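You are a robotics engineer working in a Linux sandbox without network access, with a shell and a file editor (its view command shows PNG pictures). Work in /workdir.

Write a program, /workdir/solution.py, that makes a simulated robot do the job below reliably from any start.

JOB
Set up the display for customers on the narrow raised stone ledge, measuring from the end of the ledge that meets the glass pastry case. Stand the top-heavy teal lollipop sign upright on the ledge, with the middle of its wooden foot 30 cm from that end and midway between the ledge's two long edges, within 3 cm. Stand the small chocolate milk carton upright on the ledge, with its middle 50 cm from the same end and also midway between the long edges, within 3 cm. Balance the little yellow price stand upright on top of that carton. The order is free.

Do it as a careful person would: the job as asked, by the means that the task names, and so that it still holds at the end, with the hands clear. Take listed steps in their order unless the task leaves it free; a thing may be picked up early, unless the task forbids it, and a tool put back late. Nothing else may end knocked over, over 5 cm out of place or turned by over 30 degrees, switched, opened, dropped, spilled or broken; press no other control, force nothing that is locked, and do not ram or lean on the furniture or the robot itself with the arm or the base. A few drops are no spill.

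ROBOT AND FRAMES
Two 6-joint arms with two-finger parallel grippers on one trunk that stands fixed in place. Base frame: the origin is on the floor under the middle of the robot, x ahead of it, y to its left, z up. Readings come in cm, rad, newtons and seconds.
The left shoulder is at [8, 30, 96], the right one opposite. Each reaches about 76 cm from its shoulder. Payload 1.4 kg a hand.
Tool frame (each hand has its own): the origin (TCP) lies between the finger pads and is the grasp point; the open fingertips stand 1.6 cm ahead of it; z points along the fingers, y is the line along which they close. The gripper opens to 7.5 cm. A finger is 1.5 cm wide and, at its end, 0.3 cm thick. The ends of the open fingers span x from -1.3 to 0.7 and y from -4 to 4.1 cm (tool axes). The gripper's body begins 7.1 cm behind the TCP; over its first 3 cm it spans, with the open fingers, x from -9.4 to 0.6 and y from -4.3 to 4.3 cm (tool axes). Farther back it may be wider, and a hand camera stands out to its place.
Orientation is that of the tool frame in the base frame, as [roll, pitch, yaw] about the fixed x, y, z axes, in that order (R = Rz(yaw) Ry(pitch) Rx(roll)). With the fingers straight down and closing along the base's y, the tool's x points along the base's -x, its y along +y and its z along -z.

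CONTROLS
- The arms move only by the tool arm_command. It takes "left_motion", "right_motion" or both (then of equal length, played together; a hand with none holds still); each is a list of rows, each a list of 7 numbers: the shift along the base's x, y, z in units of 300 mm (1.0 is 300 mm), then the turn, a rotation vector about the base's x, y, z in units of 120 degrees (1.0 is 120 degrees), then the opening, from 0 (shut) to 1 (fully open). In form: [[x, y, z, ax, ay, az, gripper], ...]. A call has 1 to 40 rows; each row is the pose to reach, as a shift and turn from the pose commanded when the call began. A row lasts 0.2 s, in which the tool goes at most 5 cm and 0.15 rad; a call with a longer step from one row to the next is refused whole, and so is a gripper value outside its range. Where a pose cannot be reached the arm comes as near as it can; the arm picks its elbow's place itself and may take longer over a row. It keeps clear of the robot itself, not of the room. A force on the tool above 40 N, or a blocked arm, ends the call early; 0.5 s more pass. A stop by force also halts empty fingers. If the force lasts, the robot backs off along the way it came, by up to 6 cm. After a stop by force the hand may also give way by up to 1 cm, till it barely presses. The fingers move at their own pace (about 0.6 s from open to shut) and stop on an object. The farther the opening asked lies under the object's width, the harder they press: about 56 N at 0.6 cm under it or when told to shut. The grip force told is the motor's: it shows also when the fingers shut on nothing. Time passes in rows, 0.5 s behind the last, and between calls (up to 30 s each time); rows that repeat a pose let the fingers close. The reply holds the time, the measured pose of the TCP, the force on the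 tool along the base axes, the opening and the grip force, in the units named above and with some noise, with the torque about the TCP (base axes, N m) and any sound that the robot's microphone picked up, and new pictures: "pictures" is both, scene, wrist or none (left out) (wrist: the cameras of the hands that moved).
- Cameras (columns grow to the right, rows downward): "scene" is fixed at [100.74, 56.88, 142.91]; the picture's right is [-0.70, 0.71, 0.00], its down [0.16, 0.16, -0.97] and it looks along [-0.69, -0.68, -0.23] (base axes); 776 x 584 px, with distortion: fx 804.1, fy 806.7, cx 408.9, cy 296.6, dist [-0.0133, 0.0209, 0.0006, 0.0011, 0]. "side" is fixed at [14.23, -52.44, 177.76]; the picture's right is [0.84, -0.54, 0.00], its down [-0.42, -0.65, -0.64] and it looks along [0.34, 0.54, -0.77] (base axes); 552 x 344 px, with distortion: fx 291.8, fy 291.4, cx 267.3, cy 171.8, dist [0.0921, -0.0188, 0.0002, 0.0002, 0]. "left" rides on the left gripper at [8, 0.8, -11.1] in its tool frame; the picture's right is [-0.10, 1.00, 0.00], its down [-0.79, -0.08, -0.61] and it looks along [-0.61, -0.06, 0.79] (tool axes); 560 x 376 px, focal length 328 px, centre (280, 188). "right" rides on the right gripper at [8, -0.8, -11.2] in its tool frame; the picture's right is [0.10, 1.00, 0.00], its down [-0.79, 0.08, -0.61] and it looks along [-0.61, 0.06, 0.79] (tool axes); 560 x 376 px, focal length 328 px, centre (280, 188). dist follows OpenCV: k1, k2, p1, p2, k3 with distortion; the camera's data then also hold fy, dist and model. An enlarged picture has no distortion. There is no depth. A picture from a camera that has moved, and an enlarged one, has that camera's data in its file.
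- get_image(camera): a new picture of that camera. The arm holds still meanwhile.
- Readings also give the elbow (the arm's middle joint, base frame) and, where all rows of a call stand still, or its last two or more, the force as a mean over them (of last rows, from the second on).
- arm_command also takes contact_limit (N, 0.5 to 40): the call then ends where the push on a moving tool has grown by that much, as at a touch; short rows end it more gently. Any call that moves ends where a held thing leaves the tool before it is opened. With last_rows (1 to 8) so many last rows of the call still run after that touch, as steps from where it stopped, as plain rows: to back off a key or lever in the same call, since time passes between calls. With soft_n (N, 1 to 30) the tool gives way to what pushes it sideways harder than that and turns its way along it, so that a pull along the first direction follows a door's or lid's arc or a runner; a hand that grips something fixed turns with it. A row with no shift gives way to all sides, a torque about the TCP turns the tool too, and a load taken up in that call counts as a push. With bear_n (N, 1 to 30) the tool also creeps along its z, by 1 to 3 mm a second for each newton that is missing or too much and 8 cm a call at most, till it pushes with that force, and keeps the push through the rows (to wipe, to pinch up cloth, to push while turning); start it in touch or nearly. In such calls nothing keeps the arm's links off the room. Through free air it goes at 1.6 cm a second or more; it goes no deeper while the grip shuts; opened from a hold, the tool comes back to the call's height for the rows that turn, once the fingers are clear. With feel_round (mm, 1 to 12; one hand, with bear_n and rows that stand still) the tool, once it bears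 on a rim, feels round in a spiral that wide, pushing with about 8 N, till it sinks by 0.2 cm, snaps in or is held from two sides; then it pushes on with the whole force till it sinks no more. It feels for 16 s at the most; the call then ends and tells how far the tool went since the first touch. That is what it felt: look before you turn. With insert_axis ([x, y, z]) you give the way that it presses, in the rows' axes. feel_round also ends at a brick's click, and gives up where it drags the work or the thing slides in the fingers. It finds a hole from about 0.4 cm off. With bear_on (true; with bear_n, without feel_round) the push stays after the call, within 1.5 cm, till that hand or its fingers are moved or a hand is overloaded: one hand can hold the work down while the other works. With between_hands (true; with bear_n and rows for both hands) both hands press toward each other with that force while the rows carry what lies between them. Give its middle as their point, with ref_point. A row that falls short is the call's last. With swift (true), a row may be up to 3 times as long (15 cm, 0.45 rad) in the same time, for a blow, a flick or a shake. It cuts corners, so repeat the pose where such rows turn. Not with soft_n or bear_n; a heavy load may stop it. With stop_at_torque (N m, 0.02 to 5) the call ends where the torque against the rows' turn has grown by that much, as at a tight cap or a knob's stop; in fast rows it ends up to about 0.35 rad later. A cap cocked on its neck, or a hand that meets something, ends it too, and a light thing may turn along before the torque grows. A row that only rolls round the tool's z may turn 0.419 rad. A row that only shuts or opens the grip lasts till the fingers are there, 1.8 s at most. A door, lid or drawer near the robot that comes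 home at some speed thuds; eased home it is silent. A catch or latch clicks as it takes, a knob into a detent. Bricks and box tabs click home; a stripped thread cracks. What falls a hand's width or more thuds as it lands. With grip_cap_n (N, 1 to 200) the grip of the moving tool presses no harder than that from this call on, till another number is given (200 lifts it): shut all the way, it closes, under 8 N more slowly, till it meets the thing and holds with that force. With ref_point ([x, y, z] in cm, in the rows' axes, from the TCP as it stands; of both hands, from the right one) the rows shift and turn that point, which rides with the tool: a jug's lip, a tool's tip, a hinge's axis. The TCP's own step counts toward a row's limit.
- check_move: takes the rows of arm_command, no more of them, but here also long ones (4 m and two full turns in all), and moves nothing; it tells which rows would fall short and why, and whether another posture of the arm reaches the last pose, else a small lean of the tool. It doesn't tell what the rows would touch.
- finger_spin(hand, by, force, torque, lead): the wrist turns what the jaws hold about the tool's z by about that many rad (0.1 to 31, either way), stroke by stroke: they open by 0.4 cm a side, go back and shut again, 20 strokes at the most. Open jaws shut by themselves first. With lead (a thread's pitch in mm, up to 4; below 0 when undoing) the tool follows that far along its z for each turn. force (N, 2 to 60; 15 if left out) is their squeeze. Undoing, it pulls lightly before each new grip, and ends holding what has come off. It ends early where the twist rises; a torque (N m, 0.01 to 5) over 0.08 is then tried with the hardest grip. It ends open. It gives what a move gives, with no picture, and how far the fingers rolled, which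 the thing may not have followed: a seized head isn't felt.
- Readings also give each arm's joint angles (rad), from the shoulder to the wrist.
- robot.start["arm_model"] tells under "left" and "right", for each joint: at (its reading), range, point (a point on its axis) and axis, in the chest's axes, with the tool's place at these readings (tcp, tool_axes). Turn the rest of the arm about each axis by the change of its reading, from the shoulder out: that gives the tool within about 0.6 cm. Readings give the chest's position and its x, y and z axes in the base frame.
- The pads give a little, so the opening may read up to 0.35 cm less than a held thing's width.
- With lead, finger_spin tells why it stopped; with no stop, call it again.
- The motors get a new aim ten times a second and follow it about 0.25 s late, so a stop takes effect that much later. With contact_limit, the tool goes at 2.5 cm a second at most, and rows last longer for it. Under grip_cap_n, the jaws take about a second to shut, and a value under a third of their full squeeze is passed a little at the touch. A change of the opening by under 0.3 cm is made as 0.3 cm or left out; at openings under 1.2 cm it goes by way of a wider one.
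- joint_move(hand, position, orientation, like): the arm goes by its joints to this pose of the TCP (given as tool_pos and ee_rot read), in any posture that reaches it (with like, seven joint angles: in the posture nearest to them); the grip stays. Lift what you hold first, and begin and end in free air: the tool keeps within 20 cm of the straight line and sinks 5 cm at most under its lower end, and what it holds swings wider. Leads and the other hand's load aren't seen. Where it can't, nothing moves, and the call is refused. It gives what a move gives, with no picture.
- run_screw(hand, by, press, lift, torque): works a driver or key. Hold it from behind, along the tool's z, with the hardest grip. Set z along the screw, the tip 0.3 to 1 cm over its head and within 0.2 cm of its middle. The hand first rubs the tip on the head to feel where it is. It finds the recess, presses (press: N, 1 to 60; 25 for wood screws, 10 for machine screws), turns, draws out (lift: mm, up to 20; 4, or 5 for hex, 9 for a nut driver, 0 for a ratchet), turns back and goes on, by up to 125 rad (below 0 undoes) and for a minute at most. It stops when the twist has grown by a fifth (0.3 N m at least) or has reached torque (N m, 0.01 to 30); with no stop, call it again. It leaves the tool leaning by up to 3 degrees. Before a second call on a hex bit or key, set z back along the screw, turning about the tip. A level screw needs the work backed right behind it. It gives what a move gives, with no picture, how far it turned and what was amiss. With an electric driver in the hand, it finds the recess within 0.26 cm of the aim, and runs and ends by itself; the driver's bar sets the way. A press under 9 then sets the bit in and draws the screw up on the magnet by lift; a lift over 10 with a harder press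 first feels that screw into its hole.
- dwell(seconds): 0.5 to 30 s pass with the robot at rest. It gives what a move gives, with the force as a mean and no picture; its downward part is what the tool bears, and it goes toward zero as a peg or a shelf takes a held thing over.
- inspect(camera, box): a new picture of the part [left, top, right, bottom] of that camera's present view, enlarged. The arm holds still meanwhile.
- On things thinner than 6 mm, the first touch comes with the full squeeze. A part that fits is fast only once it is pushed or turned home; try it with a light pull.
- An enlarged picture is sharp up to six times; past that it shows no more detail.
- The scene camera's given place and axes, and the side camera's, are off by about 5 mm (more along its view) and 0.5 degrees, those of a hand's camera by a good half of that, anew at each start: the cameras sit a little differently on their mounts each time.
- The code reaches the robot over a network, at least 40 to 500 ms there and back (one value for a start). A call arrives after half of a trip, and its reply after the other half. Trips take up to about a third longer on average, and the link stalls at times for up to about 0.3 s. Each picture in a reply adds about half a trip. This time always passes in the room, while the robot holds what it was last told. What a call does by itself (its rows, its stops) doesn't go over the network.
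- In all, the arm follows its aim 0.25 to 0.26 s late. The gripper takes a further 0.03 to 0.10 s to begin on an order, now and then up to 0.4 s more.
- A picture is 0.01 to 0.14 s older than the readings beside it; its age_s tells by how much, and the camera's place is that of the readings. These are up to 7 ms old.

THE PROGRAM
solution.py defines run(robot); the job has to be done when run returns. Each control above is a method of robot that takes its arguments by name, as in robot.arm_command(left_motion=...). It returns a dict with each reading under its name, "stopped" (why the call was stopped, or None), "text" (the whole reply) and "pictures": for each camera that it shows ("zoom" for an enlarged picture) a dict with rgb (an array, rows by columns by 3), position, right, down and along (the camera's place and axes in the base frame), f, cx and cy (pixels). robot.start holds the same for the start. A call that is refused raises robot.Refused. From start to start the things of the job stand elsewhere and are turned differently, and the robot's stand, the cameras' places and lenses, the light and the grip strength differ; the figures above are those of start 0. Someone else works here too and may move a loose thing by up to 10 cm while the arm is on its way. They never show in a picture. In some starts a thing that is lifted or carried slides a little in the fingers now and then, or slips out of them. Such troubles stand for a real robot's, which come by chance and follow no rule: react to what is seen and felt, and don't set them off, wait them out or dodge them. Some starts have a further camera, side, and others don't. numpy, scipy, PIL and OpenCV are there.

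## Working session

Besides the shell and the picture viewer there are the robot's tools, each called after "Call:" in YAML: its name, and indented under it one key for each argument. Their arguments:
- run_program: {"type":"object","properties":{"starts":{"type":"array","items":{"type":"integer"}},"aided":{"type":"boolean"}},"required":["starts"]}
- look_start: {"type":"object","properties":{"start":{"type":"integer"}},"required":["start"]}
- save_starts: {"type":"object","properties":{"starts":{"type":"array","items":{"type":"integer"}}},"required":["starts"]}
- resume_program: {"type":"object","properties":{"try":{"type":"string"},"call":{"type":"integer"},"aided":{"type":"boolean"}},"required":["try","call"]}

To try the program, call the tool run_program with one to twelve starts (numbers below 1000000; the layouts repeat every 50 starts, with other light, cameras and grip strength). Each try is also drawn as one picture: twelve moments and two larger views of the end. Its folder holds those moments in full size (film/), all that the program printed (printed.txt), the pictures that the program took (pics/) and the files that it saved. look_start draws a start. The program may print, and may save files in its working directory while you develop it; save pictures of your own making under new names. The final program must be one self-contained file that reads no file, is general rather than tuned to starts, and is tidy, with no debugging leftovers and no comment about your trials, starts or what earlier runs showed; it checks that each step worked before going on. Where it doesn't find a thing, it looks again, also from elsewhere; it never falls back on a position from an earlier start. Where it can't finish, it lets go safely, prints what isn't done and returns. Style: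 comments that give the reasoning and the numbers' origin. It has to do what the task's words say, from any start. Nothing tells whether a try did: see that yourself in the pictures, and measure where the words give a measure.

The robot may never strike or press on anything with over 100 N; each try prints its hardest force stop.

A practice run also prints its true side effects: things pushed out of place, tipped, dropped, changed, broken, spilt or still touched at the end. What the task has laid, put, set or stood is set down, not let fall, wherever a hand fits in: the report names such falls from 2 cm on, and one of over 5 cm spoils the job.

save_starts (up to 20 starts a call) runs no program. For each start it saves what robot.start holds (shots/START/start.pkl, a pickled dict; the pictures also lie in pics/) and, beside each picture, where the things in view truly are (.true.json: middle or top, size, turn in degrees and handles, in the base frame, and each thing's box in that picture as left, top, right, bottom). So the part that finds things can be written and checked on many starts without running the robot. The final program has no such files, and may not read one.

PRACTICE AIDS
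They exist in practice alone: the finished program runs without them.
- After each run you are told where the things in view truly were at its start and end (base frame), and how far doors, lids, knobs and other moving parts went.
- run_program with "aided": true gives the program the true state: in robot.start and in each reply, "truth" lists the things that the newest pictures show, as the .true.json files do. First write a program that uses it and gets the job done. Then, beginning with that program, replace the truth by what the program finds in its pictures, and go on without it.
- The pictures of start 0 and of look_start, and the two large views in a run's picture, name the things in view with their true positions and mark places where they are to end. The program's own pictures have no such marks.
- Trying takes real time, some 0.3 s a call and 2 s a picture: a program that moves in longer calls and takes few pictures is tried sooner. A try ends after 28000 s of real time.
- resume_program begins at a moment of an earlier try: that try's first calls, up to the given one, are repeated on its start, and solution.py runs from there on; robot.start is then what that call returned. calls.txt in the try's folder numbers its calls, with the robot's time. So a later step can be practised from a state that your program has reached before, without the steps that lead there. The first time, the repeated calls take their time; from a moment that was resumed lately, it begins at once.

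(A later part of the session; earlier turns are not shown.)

```bash
cd /workdir; grep -n "^class Hand" solution.py; sed -n '/^class Hand/,$p' solution.py
```

```text
398:class Hand:
class Hand:
    def __init__(self, robot, name):
        self.robot, self.name, start = robot, name, robot.start
        self.arm = Arm(start["arm_model"][name], np.array(start["chest position"]))
        self.read(start)
        self.opening = FULL_OPENING
        picture = start["pictures"][name]
        self.lens = self.axes.T @ (picture["position"] - self.place)
        self.lens_axes = self.axes.T @ np.column_stack([picture[k] for k in ("right", "down", "along")])

    def read(self, reply):
        self.place = np.array(reply[self.name + "_tool_pos"], float)
        self.axes = Rotation.from_euler("xyz", reply[self.name + "_ee_rot"]).as_matrix()
        self.joints = np.array(reply[self.name + "_joint angles"], float)[Arm.JOINTS]
        self.width = reply[self.name + "_width"]
        self.force = np.array(reply[self.name + "_force"], float)
        self.reply = reply

    @property
    def pose(self):
        return self.place, self.axes

    def play(self, shifts, turns, openings, **options):
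        for first in range(0, len(shifts), 40):
            part = slice(first, first + 40)
            since = (shifts[first - 1], turns[first - 1]) if first else (np.zeros(3), np.eye(3))
            rows = np.c_[(shifts[part] - since[0]) / 30, turn_vector(turns[part] @ since[1].T) / (2 * np.pi / 3),
                         np.clip(openings[part] / FULL_OPENING, 0, 1)]
            self.read(self.robot.arm_command(**{self.name + "_motion": rows.tolist()}, **options))
            if self.reply["stopped"]:
                print("   STOP", self.name, self.reply["stopped"], self.reply['clock'], self.place, self.width)
                return False
        return True

    def go(self, poses, step=3.0, angle=0.1, **options):
        places, axes = through([self.pose] + list(poses), step=step, angle=angle)
        return self.play(places[1:] - self.place, axes[1:] @ self.axes.T, np.full(len(places) - 1, self.opening), **options)

    def nudge(self, pose, step=0.6, angle=0.03, **options):
        return self.go([pose], step, angle, **options)

    def shift(self, vector, step):
        return self.go([(self.place + vector, self.axes)], step)

    def settle(self, pose, within=0.12, tries=4):
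        for i in range(tries):
            if np.linalg.norm(pose[0] - self.place) < within:
                break
            if not self.nudge(pose): return False
        return True

    def jaws(self, opening, rows=4, **options):
        openings = np.r_[np.linspace(min(self.width, FULL_OPENING), opening, rows + 1)[1:], opening]
        self.opening = opening
        return self.play(np.zeros((rows + 1, 3)), np.tile(np.eye(3), (rows + 1, 1, 1)), openings, **options)


def view_pose(hand, target, headings, boxes, off_axis, distances, elevation, opening):
    """A reachable, clear pose from which the camera sees `target` so many rad off the fingers' line."""
    grid = np.meshgrid(np.arange(len(headings)), distances, np.radians([5, 10, 15, 20, 25, 30]), indexing="ij")
    index, distance, slope = (g.ravel() for g in grid)
    heading = np.array([h for h, _ in headings])[index]
    axes = tool_axes(heading, slope + off_axis)
    places = target - distance[:, None] * tool_axes(heading, slope)[:, :, 2] - apply(axes, hand.lens * [1, 0, 1])
    joints, reached = hand.arm.inverse(places, axes)
    gap = clearance(*hand.arm.spheres(joints, hand_spheres(opening)), boxes)
    cost = np.array([c for _, c in headings])[index] + (distance - distances[0]) / 5 + 6 * np.abs(slope - elevation)
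    cost[~reached | (gap < 2.5)] = np.inf
    best = np.argmin(cost)
    return (places[best], axes[best]) if np.isfinite(cost[best]) else None


import pickle
LOG = []
NAMES = {'sign': 'lollipop sign', 'carton': 'chocolate milk carton', 'stand': 'price stand'}
TR = {}
def note(r):
    for t in r.get('truth', []): TR[t['name']] = t
def snap(hand, tag, target=None, half=None):
    if target is None: r = hand.robot.get_image(camera=hand.name)
    else:
        c = (target - hand.place - hand.axes @ hand.lens) @ hand.axes @ hand.lens_axes
        u, v = 328 * c[:2] / c[2] + [280, 188]; w = min(270, 328 * half / c[2]); h = w * 376 / 560
        u = np.clip(u, w, 560 - w); v = np.clip(v, h, 376 - h)
        r = hand.robot.inspect(camera=hand.name, box=[int(u - w), int(v - h), int(u + w), int(v + h)])
    note(r)
    LOG.append(dict(tag=tag, hand=hand.name, pic=list(r['pictures'].values())[0], place=hand.place, axes=hand.axes, joints=hand.joints, width=hand.width, truth=dict(TR), seen=[t['name'] for t in r.get('truth', [])]))
def world():
    return {k: Thing(k, TR[n]['centre'][:2] + [TR[n]['foot_top_z'][0]], spin(np.radians(TR[n]['yaw']))) for k, n in NAMES.items()}
def show(k): t = TR[NAMES[k]]; return f"{t['centre']} yaw {t['yaw']} tilt {t['tilt']}"
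def hd(P): return np.arctan2(P[1][1, 2], P[1][0, 2])
def home(h): return np.array([27, 28 if h.name == 'left' else -28, 115.]), tool_axes(0, np.radians(50))
def travel(h, pose, ledge): h.go(free_route(h.arm, h.pose, pose, h.opening, ledge.boxes() + all_boxes(world().values())))
def watch(h, target, ledge, tag):
    b = np.arctan2(target[1] - home(h)[0][1], target[0] - 12)
    P = view_pose(h, target, [(b + a, abs(a) * 3) for a in (-.3, -.15, 0, .15, .3)], ledge.boxes() + all_boxes(world().values()), np.radians(24), [42, 46, 50], np.radians(10), 7.5)
    if np.linalg.norm(P[0] - h.place) > 2: travel(h, P, ledge)
    snap(h, tag); snap(h, tag + ' zoom', target, 11)
def inspect_thing(h, k, heading, ledge, tag):
    W = world(); t = W[k]; target = t.place + UP * {'sign': 6, 'carton': 4.2, 'stand': 1.6}[k]
    hs = [(heading + a, abs(a) * 2 + (8 if k == 'stand' and abs(np.sin(heading + a - t.yaw)) < 0.45 else 0)) for a in np.radians(np.arange(-60, 61, 10))]
    P = view_pose(h, target, hs, ledge.boxes() + all_boxes(W.values()), np.radians({'sign': 30, 'carton': 27, 'stand': 22}[k]), [23, 26, 29, 33], np.radians(18), 7.5)
    h.opening = 7.5; travel(h, P, ledge); snap(h, tag)
    if k == 'stand': snap(h, tag + ' zoom', target, 7)
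def transfer(hands, ledge, p):
    k = p.kind; st = STYLES[k]; W = world(); goal = p.goal
    h = hands[p.hand]; o = hands['left' if p.hand == 'right' else 'right']
    print(k, '*' * p.aside, show(k), f'{p.hand} c{p.cost:.1f} w{p.width} slant {np.degrees(p.slant):.0f} dip {np.degrees(p.dip):.0f} az {np.degrees(hd(p.pick)):.0f}>{np.degrees(hd(p.put)):.0f}')
    def moved(where):
        for n in W:
            if np.linalg.norm(world()[n].place - W[n].place) > 0.5: print('  MOVED at', where, n, W[n].place, '->', show(n), h.reply['clock']); return True
    if np.linalg.norm(o.place - home(o)[0]) > 2: travel(o, home(o), ledge)
    inspect_thing(h, k, hd(p.pick), ledge, k + ' look')
    if moved('look'): return
    pre = backed_off(*p.pick, st.back, st.rise), p.pick[1]
    h.opening = p.opening; travel(h, pre, ledge); h.settle(pre, 0.25); snap(h, k + ' pre')
    if moved('pre'): return
    h.nudge(p.pick, 1.0); h.settle(p.pick); snap(h, k + ' at')
    if moved('grip'): h.go([pre]); return
    h.jaws(p.width + 1.2 if p.width + 1.2 < p.opening else p.opening, grip_cap_n=st.force); h.jaws(0, rows=6); note(h.robot.get_image(camera=h.name))
    w = h.width; out = f'  w {h.width} f {h.reply[h.name + "_grip_force"]} {show(k)}'
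    ok = h.nudge(p.way[1], 0.8) and h.settle(p.way[1], 0.4); snap(h, k + ' lifted'); out += f' | up w {h.width} {show(k)}'
    ok = ok and h.nudge(p.way[2], 1.5, 0.06) and h.settle(p.way[2], 0.3); snap(h, k + ' over'); print(out, f'| over w {h.width} {show(k)}')
    if not ok:
        h.jaws(p.opening); h.go([(backed_off(*h.pose, 8, 3), h.axes)]); inspect_thing(h, k, hd(h.pose), ledge, k + ' dropped'); print('  dropped', show(k)); return
    hover = p.put[0] + 1.3 * UP, p.put[1]
    h.nudge(hover); h.settle(hover, 0.2)
    if k == 'stand' and not p.aside: watch(o, goal + 1.0 * UP, ledge, k + ' watch')
    zs = []
    for i in range(12):
        z = h.place[2]; h.shift(-0.35 * UP, 0.18); zs.append(round(h.place[2] - p.put[0][2], 2))
        if i > 1 and zs[-3] - zs[-1] < 0.2: break
    snap(h, k + ' down'); print('  down', *zs, h.width, show(k))
    h.shift(0.35 * UP, 0.3)
    h.jaws(p.width + 0.3, rows=2); h.jaws(p.width + 1.0, rows=4); h.jaws(p.opening)
    h.go([(backed_off(*p.put, st.back, st.rise), p.put[1])], step=1.0)
    inspect_thing(h, k, hd(p.put), ledge, k + ' after'); print('  after', show(k), 'goal', goal)
def run(robot):
    note(robot.start); hands = {n: Hand(robot, n) for n in ('left', 'right')}
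    try:
        for n, ys in (('right', (-48, -18)), ('left', (11, 36))):
            h = hands[n]; x, y, z = h.place; h.opening = 0
            h.go([(np.array([min(x, 26), y, z]), h.axes), (np.array([min(x, 26), y, max(z, 100)]), tool_axes(0, np.radians(80))), home(h)])
            for y in ys:
                h.go([(np.array([29, y, 116.]), tool_axes(0, np.radians(52)))]); snap(h, 'survey')
            print('shut', h.width, end=' ')
            h.opening = 7.5; h.go([home(h)])
        l = TR["customers' ledge"]['top']; ledge = Ledge(l[0] - 7, l[1] - 95, 104.5)
        for it in range(9):
            W = world()
            if any(TR[n]['tilt'] > 10 for n in NAMES.values()): print('FALLEN'); break
            todo = [k for k in W if np.linalg.norm(W[k].place - goal_of(k, ledge, W)) > 2]
            if 'carton' in todo and 'stand' not in todo: todo.append('stand')
            if not todo: print('DONE'); break
            p = next_transfer({n: h.arm for n, h in hands.items()}, ledge, W, todo)
            if p is None: print('no plan'); break
            transfer(hands, ledge, p)
        for h in hands.values(): travel(h, home(h), ledge)
    finally:
        pickle.dump(LOG, open('log.pkl', 'wb'))
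```

```bash
cd /workdir/dev; cat lib.py; echo -------; cat t6.py; echo -------; cat t7.py; echo ------; cat vl.py; echo -----; cat tplan.py; ls; ls ../runs ../shots
```

```text
import pickle,sys,glob,time,re
from geo import load,truth
from mont import mont
for f in ('10_base','20_see','25_find','30_plan','40_hand'): exec(compile(open(f'/workdir/dev/src/{f}.py').read(),f,'exec'))
np.set_printoptions(suppress=True,linewidth=200,precision=2)
NAMES = {'sign': 'lollipop sign', 'carton': 'chocolate milk carton', 'stand': 'price stand'}
def rawview(e):
    p=e['pic']; A=np.column_stack([p[k] for k in('right','down','along')]); A=Rotation.from_matrix(A).as_matrix(); pos=np.array(p['position'])
    v=View(p,pos,A)
    for P in hand_outline(e['width']): v.cover(v.depth,e['place']+P@e['axes'].T)
    return v
def tthing(e,k):
    t=e['truth'][NAMES[k]]; h={'sign':12.45,'carton':4.25,'stand':1.6}[k]
    return Thing(k,np.array(t['centre'])-[0,0,h] if t['tilt'] else t['centre'][:2]+[t['foot_top_z'][0]],spin(np.radians(t['yaw']))),t['tilt']
def ledge_of(e): l=e['truth']["customers' ledge"]['top']; return Ledge(l[0]-7,l[1]-95,104.5)
def correct(e,v,c): C=turn(c); v.axes=C@v.axes; v.place=e['place']+C@(v.place-e['place'])
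def level(e,v,prior=np.zeros(3),sd=0.06):
    correct(e,v,prior); c,cov=level_by_edges(v,np.eye(3)*sd**2); correct(e,v,c)
    return turn_vector(turn(c)@turn(prior)),cov
def draw(v,th,col=(255,0,255)):
    im=v.rgb.copy()
    if th is None: return im
    for p in v.project(outline(v,th)[1]): cv2.circle(im,tuple(np.clip(np.round(p*16),-1e6,1e6).astype(int)),8,col,-1,cv2.LINE_AA,4)
    if hasattr(th,'dbg'):
        for p,ok in zip(*th.dbg): cv2.circle(im,tuple(np.round(p*16).astype(int)),10,(0,255,0) if ok else (255,0,0),-1,cv2.LINE_AA,4)
    return im
def crop(v,im,th,half):
    c=th.place+UP*{'sign':7,'carton':4.2,'stand':1.6}[th.kind]; p=v.project(c); w=half*v.focal/v.local(c)[2]
    M=np.array([[-150/w,0,150+p[0]*150/w],[0,-150/w,150+p[1]*150/w]]); return cv2.warpAffine(im,M,(300,300),flags=cv2.INTER_CUBIC)[...,::-1]
def logs(pat='00[567]_*'):
    for f in sorted(glob.glob(f'/workdir/runs/{pat}/log.pkl')):
        L=pickle.load(open(f,'rb')); W={h:np.median([rawview(e).white() for e in L if e['hand']==h and e['tag']=='survey'],0) for h in('left','right')}
        yield f.split('/')[-2],L,W
PAL=dict(teal=(0,255,255),green=(0,255,0),card=(255,255,0),ochre=(0,80,255),wood=(255,0,0),orange=(255,0,255))
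def cmap(v): return np.clip(sum(v.scores[k][...,None]*np.array(c) for k,c in PAL.items()),0,255).astype(np.uint8)
def get(run,i):
    r,L,W=next(logs('00[567]_start%s'%run if isinstance(run,int) else run)); e=L[i]
    if 'zoom' in e['tag']: c,_=level(L[i-1],rawview(L[i-1])); v=rawview(e); correct(e,v,c)
    else: v=rawview(e); level(e,v)
    v.classify(W[e['hand']]); return e,v
class Fake:
    start=load(0)
    def set(s,e):
        h=e['hand']; q=np.insert(e['joints'],2,0); s.r={h+'_tool_pos':e.get('read_place',e['place']),h+'_ee_rot':Rotation.from_matrix(e.get('read_axes',e['axes'])).as_euler('xyz'),h+'_joint angles':q,h+'_width':e['width'],'pictures':{h:e['pic'],'zoom':e['pic']}}
    def get_image(s,camera): return s.r
    def inspect(s,camera,box): return s.r
def fakehands():
    F=Fake(); return F,{h:Hand(F,h) for h in('left','right')}
-------
from lib import *
R=[]
for run,L,W in logs():
    F,H=fakehands(); V=[]; t0=time.time()
    for e in L[:4]: F.set(e); V.append(H[e['hand']].look())
    T=ledge_of(L[3]); nears=[find_near_edge([v],104.5,32,60) for v in V]; near=np.median([n for n in nears if n]); end=find_end(V[:2],near,104.5)
    led=Ledge(near,end,104.5); out=[]; found=[]; rng=np.random.default_rng(0)
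    for k in NAMES:
        n=6000; P=led.spot(60)+rng.uniform(-1,1,(n,3))*[6,50,0.7]; A=spin(rng.uniform(-1,1,n)*(0.7 if k=='sign' else 1.57)-np.pi/2)
        S=[(v,v.sight(led,found)) for v in V]; s=search(S,k,P,A,np.array([1,1,.3,0,0,.2])); found.append(s)
        C=np.array([np.ravel(compare(v,d,k,s.place[None],s.axes[None])) for v,d in S]); j=C[:,0].argmax()
        th=[tthing(e,k)[0] for e in L if NAMES[k] in e['truth']][0]
        out.append(f"{k[:2]} {(s.place-th.place).round(1)} {np.degrees(wrap(s.yaw-th.yaw,np.pi)):.0f} {C[j,0]:.0f} {C[j,1]:.2f} {C[j,2]:.2f}")
    print(run[9:],np.round([(n or 0)-T.near for n in nears],1),round(end-T.end,1),*out,round(time.time()-t0),sep='|')
-------
from lib import *
if 0:
  for x in (47,51,55):
    th=Thing('sign',[x,-20,104.5],spin(-np.pi/2)); led=Ledge(44.25,-60,104.5); hs=hand_spheres(4.5)
    print(x)
    for dip in (5,8,11,14,17,20,24):
        A=tool_axes(0,np.radians(dip)); row=[]
        for h in (5.5,6,6.5,7,7.5,8,8.5):
            c=th.place+h*UP+hs[:,:3]@A.T; row.append(min(clearance(c,hs[:,3],led.boxes()),clearance(c,hs[:,3],th.boxes()[3:]),clearance(c,hs[:,3],th.boxes()[:2])))
        print(' ',dip,np.round(row,1))
ims=[];lab=[];R=[]
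for run,L,W in logs():
    F,H=fakehands(); led=ledge_of(L[3]); load_=None
    for i,e in enumerate(L):
        if 'zoom' in e['tag']: continue
        F.set(e); h=H[e['hand']]; k=e['tag'].split()[0]; held=re.search('(sign|carton) (lifted|over)',e['tag'])
        if held and 'lifted' in e['tag']: saved=h.arm.bias,h.doubt; h.doubt=h.doubt+np.diag(np.radians([0,.4,.4,1.5,.5,.5])**2)
        if re.search('(sign|carton) after',e['tag']): h.arm.bias,h.doubt=saved
        v=h.look([tthing(e,o)[0] for o in NAMES if NAMES[o] in e['truth']])
        if e['tag'].endswith(' at'): t=tthing(e,k)[0]; A=h.axes; Y=min([t.axes[:,0],-t.axes[:,0],t.axes[:,1],-t.axes[:,1]],key=lambda a:-a@A[:,1]); C=turn(np.cross(Y,A[:,1])); p=A.T@C@(t.place-h.place); p[1]=0; load_=p,A.T@C@t.axes
        if held:
            ex=Thing(k,h.place+h.seen_axes@load_[0],h.seen_axes@load_[1]); r,d=fit_held(v,led,ex,(h.place,h.seen_axes)); t,tilt=tthing(e,k)
            c=r.place+r.axes[:,2]*{'sign':12.45,'carton':4.25}[k]-e['truth'][NAMES[k]]['centre']; tl=np.degrees(np.arccos(r.axes[2,2]))
            ev,fo,se=(x[0] for x in compare(v,d,k,r.place[None],r.axes[None]))
            R.append(np.r_[k=='sign',c,tl-tilt,np.degrees(wrap(r.yaw-t.yaw,np.pi)),ev,fo,se,r.dbg[1].mean(),r.dbg[1].sum(),np.degrees(r.doubt[3:5].max())]); ims.append(draw(v,r)[::-1,::-1,::-1]); lab.append(f"{run[9:]}.{i} tilt {tl:.0f}/{tilt} {c.round(1)}")
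R=np.array(R)
for s in(0,1): print(np.percentile(R[R[:,0]==s,1:],[0,10,50,90,100],axis=0))
o=np.argsort(-np.abs(R[:,4]))[:8]; mont([ims[j] for j in o],'m1.png',4,470,316,[lab[j] for j in o])
------
import sys,pickle,re
from mont import mont
L=pickle.load(open(sys.argv[1]+'/log.pkl','rb')); pat=sys.argv[2] if len(sys.argv)>2 else '.'
S=[(i,e) for i,e in enumerate(L) if re.search(pat,e['tag'])]
cols=int(sys.argv[3]) if len(sys.argv)>3 else 4; w=1880//cols if cols>3 else 560
mont([e['pic']['rgb'][::-1,:,::-1] for i,e in S],'/workdir/dev/m1.png',cols,w,w*376//560,[f"{i} {e['tag']} {e['hand'][0]}" for i,e in S])
-----
import sys,time
from geo import load,truth
exec(open('src/10_base.py').read()); exec(open('src/30_plan.py').read())
d=load(0); arms={h:Arm(d['arm_model'][h],np.array(d['chest position'])) for h in('left','right')}
N={'sign':'lollipop sign','carton':'chocolate milk carton','stand':'price stand'}
def hd(P): return np.degrees(np.arctan2(P[1][1,2],P[1][0,2]))
for s in range(20):
    T=truth(s); l=T["customers' ledge"]['top']; L=Ledge(l[0]-7,l[1]-95,104.5)
    W={k:Thing(k,T[n]['centre'][:2]+[104.5],spin(np.radians(T[n]['yaw']))) for k,n in N.items()}
    out=f'{s:2d} '; t0=time.time(); todo=list(N)
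    for it in range(7):
        if not todo: break
        p=next_transfer(arms,L,W,todo)
        if p is None: out+='NONE'; break
        out+=f'| {p.kind[:2]}{"*" if p.aside else ""} {p.hand[0]} c{p.cost:.1f} '+(f'w{p.width:.0f} sl{np.degrees(p.slant):.0f} d{np.degrees(p.dip):.0f} az{hd(p.pick):.0f}>{hd(p.put):.0f} up{p.way[1][0][2]-p.pick[0][2]:.0f} ' if p.kind!='sign' else '')
        W[p.kind]=p.result
        if not p.aside: todo.remove(p.kind)
    print(out,round(time.time()-t0,1))
a.py
boot.py
col.pkl
col.py
d.pkl
err.pkl
ex1.py
ex2.py
geo.py
kin.py
lib.py
m1.png
m2.png
m3.png
mont.py
mot.py
src
t1.py
t2.py
t3.py
t4.py
t5.py
t6.py
t7.py
t8.py
tab.py
tplan.py
vl.py
../runs:
002_start1
003_start0
004_start1
004_start10
004_start3
004_start8
005_start4
005_start9
006_start0
006_start1
006_start12
006_start14
006_start2
006_start3
007_start50
007_start53
007_start55
007_start56
007_start57
007_start58

../shots:
0
1
10
11
12
13
14
15
16
17
18
19
2
3
4
5
6
7
8
9
```

View /workdir/start0/pics/000_scene.png

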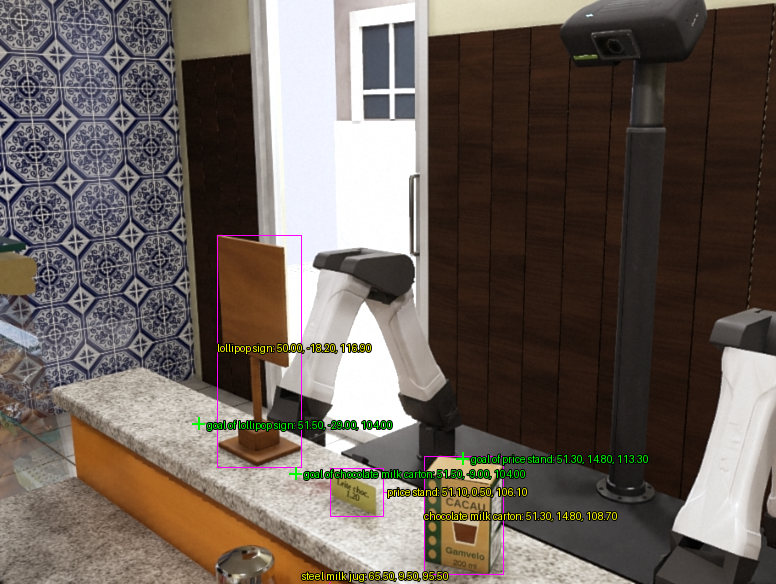

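```bash
cd /workdir; sed -n '/^def free_route/,/^class Hand/p' solution.py; grep -h "down\|STOP" runs/007_start5*/printed.txt | cut -c1-150; cat dev/t2.py
```

```text
def free_route(arm, start, end, opening, boxes):
    """Poses of a clear way between two poses: straight if possible, else drawn back from the ledge."""
    hand = hand_spheres(opening)

    def drawn_back(pose, by, rise):
        return pose[0] + [-by, 0, rise], pose[1]

    best, best_gap = None, -9
    options = [[]] + [[drawn_back(start, a, up), drawn_back(end, b, up)]
                      for up in (0, 4) for a, b in ((0, 6), (6, 0), (6, 6), (12, 6), (6, 12), (12, 12), (18, 18))]
    for vias in options:
        joints, reached = arm.inverse(*through([start] + vias + [end]), reserve=0.0)
        gap = clearance(*arm.spheres(joints, hand), boxes)
        spare = gap.min() - min(2.0, gap[0], gap[-1]) - 0.5 * (~reached).sum()
        if spare > -0.15:
            return vias + [end]
        if spare > best_gap:
            best, best_gap = vias + [end], spare
    print('route poor', best_gap)
    return best


class Hand:
  down 2.03 2.01 2.0 0.81 [50.9, -28.6, 117.2] yaw -92.0 tilt 3
  down 0.93 0.72 0.35 -0.09 -0.11 -0.19 1.12 [51.6, 0.3, 106.1] yaw 142.0 tilt 2
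  down 0.6 0.61 0.56 4.0 [51.4, -9.0, 108.8] yaw 141.0 tilt 1
  down 0.98 0.64 0.39 -0.07 -0.08 -0.06 0.19 [51.4, -9.5, 114.7] yaw 151.0 tilt 1
  down 1.23 0.76 0.59 0.55 0.52 0.86 [46.0, -23.5, 117.2] yaw -91.0 tilt 4
  down 0.87 0.59 0.55 0.5 0.16 [46.5, 17.0, 106.2] yaw 140.0 tilt 4
  down 0.88 0.44 0.14 -0.08 -0.06 -0.07 3.98 [46.4, -4.1, 109.0] yaw -128.0 tilt 4
  down 0.84 0.36 0.18 0.16 1.09 [46.9, -3.7, 114.7] yaw 150.0 tilt 8
  down 1.32 0.79 0.6 0.23 0.12 0.12 0.93 [50.9, -24.0, 117.1] yaw -90.0 tilt 2
  down 1.22 1.06 1.06 0.11 [53.1, 6.7, 106.4] yaw 140.0 tilt 6
  down 1.34 1.03 1.02 1.07 4.0 [50.9, -4.3, 108.9] yaw 140.0 tilt 2
  down 1.08 0.8 0.33 0.29 0.3 0.11 [50.4, -5.0, 114.6] yaw 140.0 tilt 1
  down 1.02 0.66 0.36 0.19 0.18 0.94 [51.2, -28.6, 117.1] yaw -87.0 tilt 2
  down 1.49 1.47 1.45 5.99 [52.1, -8.4, 109.3] yaw 68.0 tilt 10
  down 1.2 0.4 0.17 0.18 0.18 0.17 [52.5, -7.5, 114.7] yaw -11.0 tilt 7
  down 0.92 0.77 0.54 0.24 0.1 0.12 0.92 [51.3, -18.6, 117.0] yaw -90.0 tilt 1
  down 0.81 0.42 0.17 -0.27 -0.32 -0.31 0.19 [54.2, 10.4, 106.1] yaw -41.0 tilt 1
  down 1.48 0.98 0.75 0.33 0.29 0.24 4.0 [50.9, 0.9, 108.8] yaw 129.0 tilt 0
  down 1.43 1.24 0.89 0.53 0.23 0.01 0.04 0.17 [51.0, 0.8, 114.7] yaw -52.0 tilt 1
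  down 1.15 0.87 0.51 0.25 0.06 0.08 0.86 [56.1, -28.5, 117.1] yaw -91.0 tilt 2
  down 1.02 1.02 0.96 3.99 [56.2, -9.5, 108.9] yaw 170.0 tilt 2
  down 0.88 0.59 0.54 0.49 0.08 [55.7, -10.5, 114.6] yaw 140.0 tilt 0
from lib import *
FIT=[];ims=[];lab=[];R=[]
pat=sys.argv[1]; rng=np.random.default_rng(0); t0=time.time()
for run,L,W in logs():
    for i,e in enumerate(L):
        if not re.search(pat,e['tag']): continue
        k=e['tag'].split()[0]; th,tilt=tthing(e,k)
        if tilt: continue
        if 'zoom' in e['tag']: c,_=level(L[i-1],rawview(L[i-1])); v=rawview(e); correct(e,v,c)
        else: v=rawview(e); c,_=level(e,v)
        v.classify(W[e['hand']]); led=ledge_of(e); d=v.sight(led,[tthing(e,o)[0] for o in NAMES if o!=k])
        n=3000; P=th.place+rng.uniform(-1,1,(n,3))*[7,11,1.2]; A=spin(rng.uniform(-1,1,n)*(0.6 if k=='sign' else 1.57)+th.yaw)
        s=search([(v,d)],k,P,A,np.array([1,1,.4,0,0,.2])); r=refine(v,d,s,Thing(k,np.r_[s.place[:2],th.place[2]],spin(s.yaw)),[3,3,1,.007,.007,.3])
        ev,fo,se=(x[0] for x in compare(v,d,k,r.place[None],r.axes[None]))
        dp=r.place-th.place; dy=np.degrees(wrap(r.yaw-th.yaw,np.pi))
        FIT.append((v,r,fo,se,dp)); R.append(np.r_[dp,dy,fo,se,r.doubt[:3].max(),r.dbg[1].mean(),len(r.dbg[1])]); ims.append(crop(v,draw(v,r),r,{'sign':9,'carton':7,'stand':5}[k])); lab.append(f"{run[9:]}.{i} {fo:.2f} {dy:.0f} {np.linalg.norm(dp):.1f}")
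R=np.array(R); print(len(R),time.time()-t0); print(np.percentile(R,[0,10,50,90,100],axis=0))
o=np.argsort(-np.maximum(np.linalg.norm(R[:,:3],axis=1),np.abs(R[:,3])/5))[:16]; mont([ims[j] for j in o],'m1.png',8,235,235,[lab[j] for j in o])

if len(sys.argv)>2:
    faces=eval(sys.argv[2]); out=[]
    for o,u,w in faces:
        o,u,w=map(np.array,(o,u,w)); acc=[]; nn=unit(np.cross(w,u))
        for v,th,fo,se,dp in FIT:
            for A in ([th.axes] if th.kind=='sign' else [th.axes,th.axes@spin(np.pi)]):
                if fo<.6 or np.linalg.norm(dp)>2 or unit((v.place-th.place)@A-o-u/2-w/2)@nn<.3: continue
                lu,lw=np.linalg.norm(u),np.linalg.norm(w); a,b=np.meshgrid(np.arange(-1,lu+1,.02)/lu,np.arange(-1,lw+1,.02)/lw)
                acc.append(sample(v.rgb.astype(np.float32),v.project(th.place+(o+a[...,None]*u+b[...,None]*w)@A.T)))
        im=np.clip(np.median(acc,0)*1.5,0,255).astype(np.uint8); print(len(acc))
        im[::50,::5]=255; im[::5,::50]=255; out.append(im)
    H=max(i.shape[0] for i in out); cv2.imwrite('m2.png',np.hstack([np.pad(i,((0,H-i.shape[0]),(0,0),(0,0))) for i in out])[...,::-1])
```

```bash
cd /workdir/dev; python3 tplan.py; tail -n 12 ../runs/007_start50/calls.txt | cut -c1-250
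```

```text
 0 | si r c3.4 | st* l c5.6 w0 sl20 d37 az-68>-40 up2 | ca l c0.3 w4 sl0 d31 az-67>-40 up5 | st l c0.8 w0 sl0 d14 az-40>-40 up10  2.3
 1 | si r c6.0 | ca l c0.1 w4 sl0 d24 az8>0 up5 | st l c0.9 w0 sl-10 d14 az11>0 up10  9.3
 2 | si r c3.4 | ca r c0.1 w4 sl0 d17 az38>40 up5 | st r c0.7 w0 sl0 d14 az-1>40 up10  1.0
 3 | si r c3.4 | st* l c6.0 w0 sl10 d14 az15>-40 up10 | ca r c0.0 w4 sl0 d31 az53>50 up2 | st l c1.2 w0 sl10 d14 az-30>-30 up10  4.9
 4 | si r c3.4 | ca l c1.5 w6 sl0 d31 az-36>-40 up5 | st r c0.7 w0 sl0 d14 az22>50 up10  0.9
 5 | si r c3.4 | st* l c3.8 w0 sl10 d37 az-66>-40 up2 | ca l c0.0 w4 sl0 d31 az-44>-40 up5 | st l c1.9 w0 sl10 d26 az-30>-40 up10  1.9
 6 | si r c3.4 | ca l c1.6 w6 sl0 d24 az-17>-20 up5 | st l c0.9 w0 sl0 d14 az3>-10 up10  1.0
 7 | si r c3.4 | st* l c3.7 w0 sl10 d37 az-59>-40 up2 | ca l c0.1 w4 sl0 d31 az-54>-50 up5 | st l c2.4 w0 sl20 d20 az-20>-50 up10  1.9
 8 | si r c3.4 | ca l c0.2 w4 sl0 d17 az10>-10 up5 | st l c0.8 w0 sl0 d14 az-41>-40 up10  0.8
 9 | si r c3.4 | ca l c0.0 w4 sl0 d31 az-3>0 up5 | st l c0.7 w0 sl0 d14 az-31>0 up10  0.9
10 | si r c3.4 | ca l c0.3 w4 sl0 d17 az33>-10 up5 | st l c0.9 w0 sl0 d14 az-10>-30 up10  1.2
11 | si r c3.4 | ca l c1.5 w6 sl0 d31 az-30>-30 up5 | st r c0.6 w0 sl0 d14 az42>50 up10  0.8
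12 | si r c3.4 | ca l c0.3 w4 sl0 d24 az28>-10 up5 | st l c5.6 w0 sl-30 d14 az43>-10 up10  59.2
13 | si r c3.4 | ca l c0.1 w4 sl0 d24 az-18>-20 up5 | st r c0.8 w0 sl0 d14 az29>-10 up10  0.8
14 | si r c3.4 | ca l c0.5 w4 sl0 d24 az37>-40 up5 | st l c3.6 w0 sl30 d14 az-29>-40 up10  1.0
15 | si r c3.4 | ca l c0.1 w4 sl0 d31 az14>-10 up5 | st r c2.1 w0 sl-20 d14 az35>-10 up10  1.1
16 | si r c3.4 | ca l c1.2 w4 sl0 d24 az-49>-40 up5 | st l c0.6 w0 sl0 d14 az-27>-40 up10  0.8
17 | si r c3.4 | ca l c0.0 w4 sl0 d31 az-8>-10 up5 | st l c1.0 w0 sl-10 d14 az28>-10 up10  0.8
18 | si r c3.4 | st* l c1.3 w0 sl-10 d14 az9>-20 up2 | ca l c1.6 w6 sl0 d24 az-9>-10 up5 | st l c0.8 w0 sl0 d14 az-20>-20 up10  4.0
19 | si r c3.4 | ca l c0.1 w4 sl0 d24 az-15>-10 up5 | st l c0.5 w0 sl0 d14 az-5>-10 up10  0.9
160 211.7 s arm_command
161 211.9 s get_image
162 213.2 s arm_command
163 214.8 s arm_command
164 217.1 s arm_command
165 219.1 s arm_command
166 221.0 s arm_command
167 223.0 s arm_command
168 223.2 s get_image
169 223.6 s inspect
170 226.9 s arm_command
171 228.7 s arm_command
```

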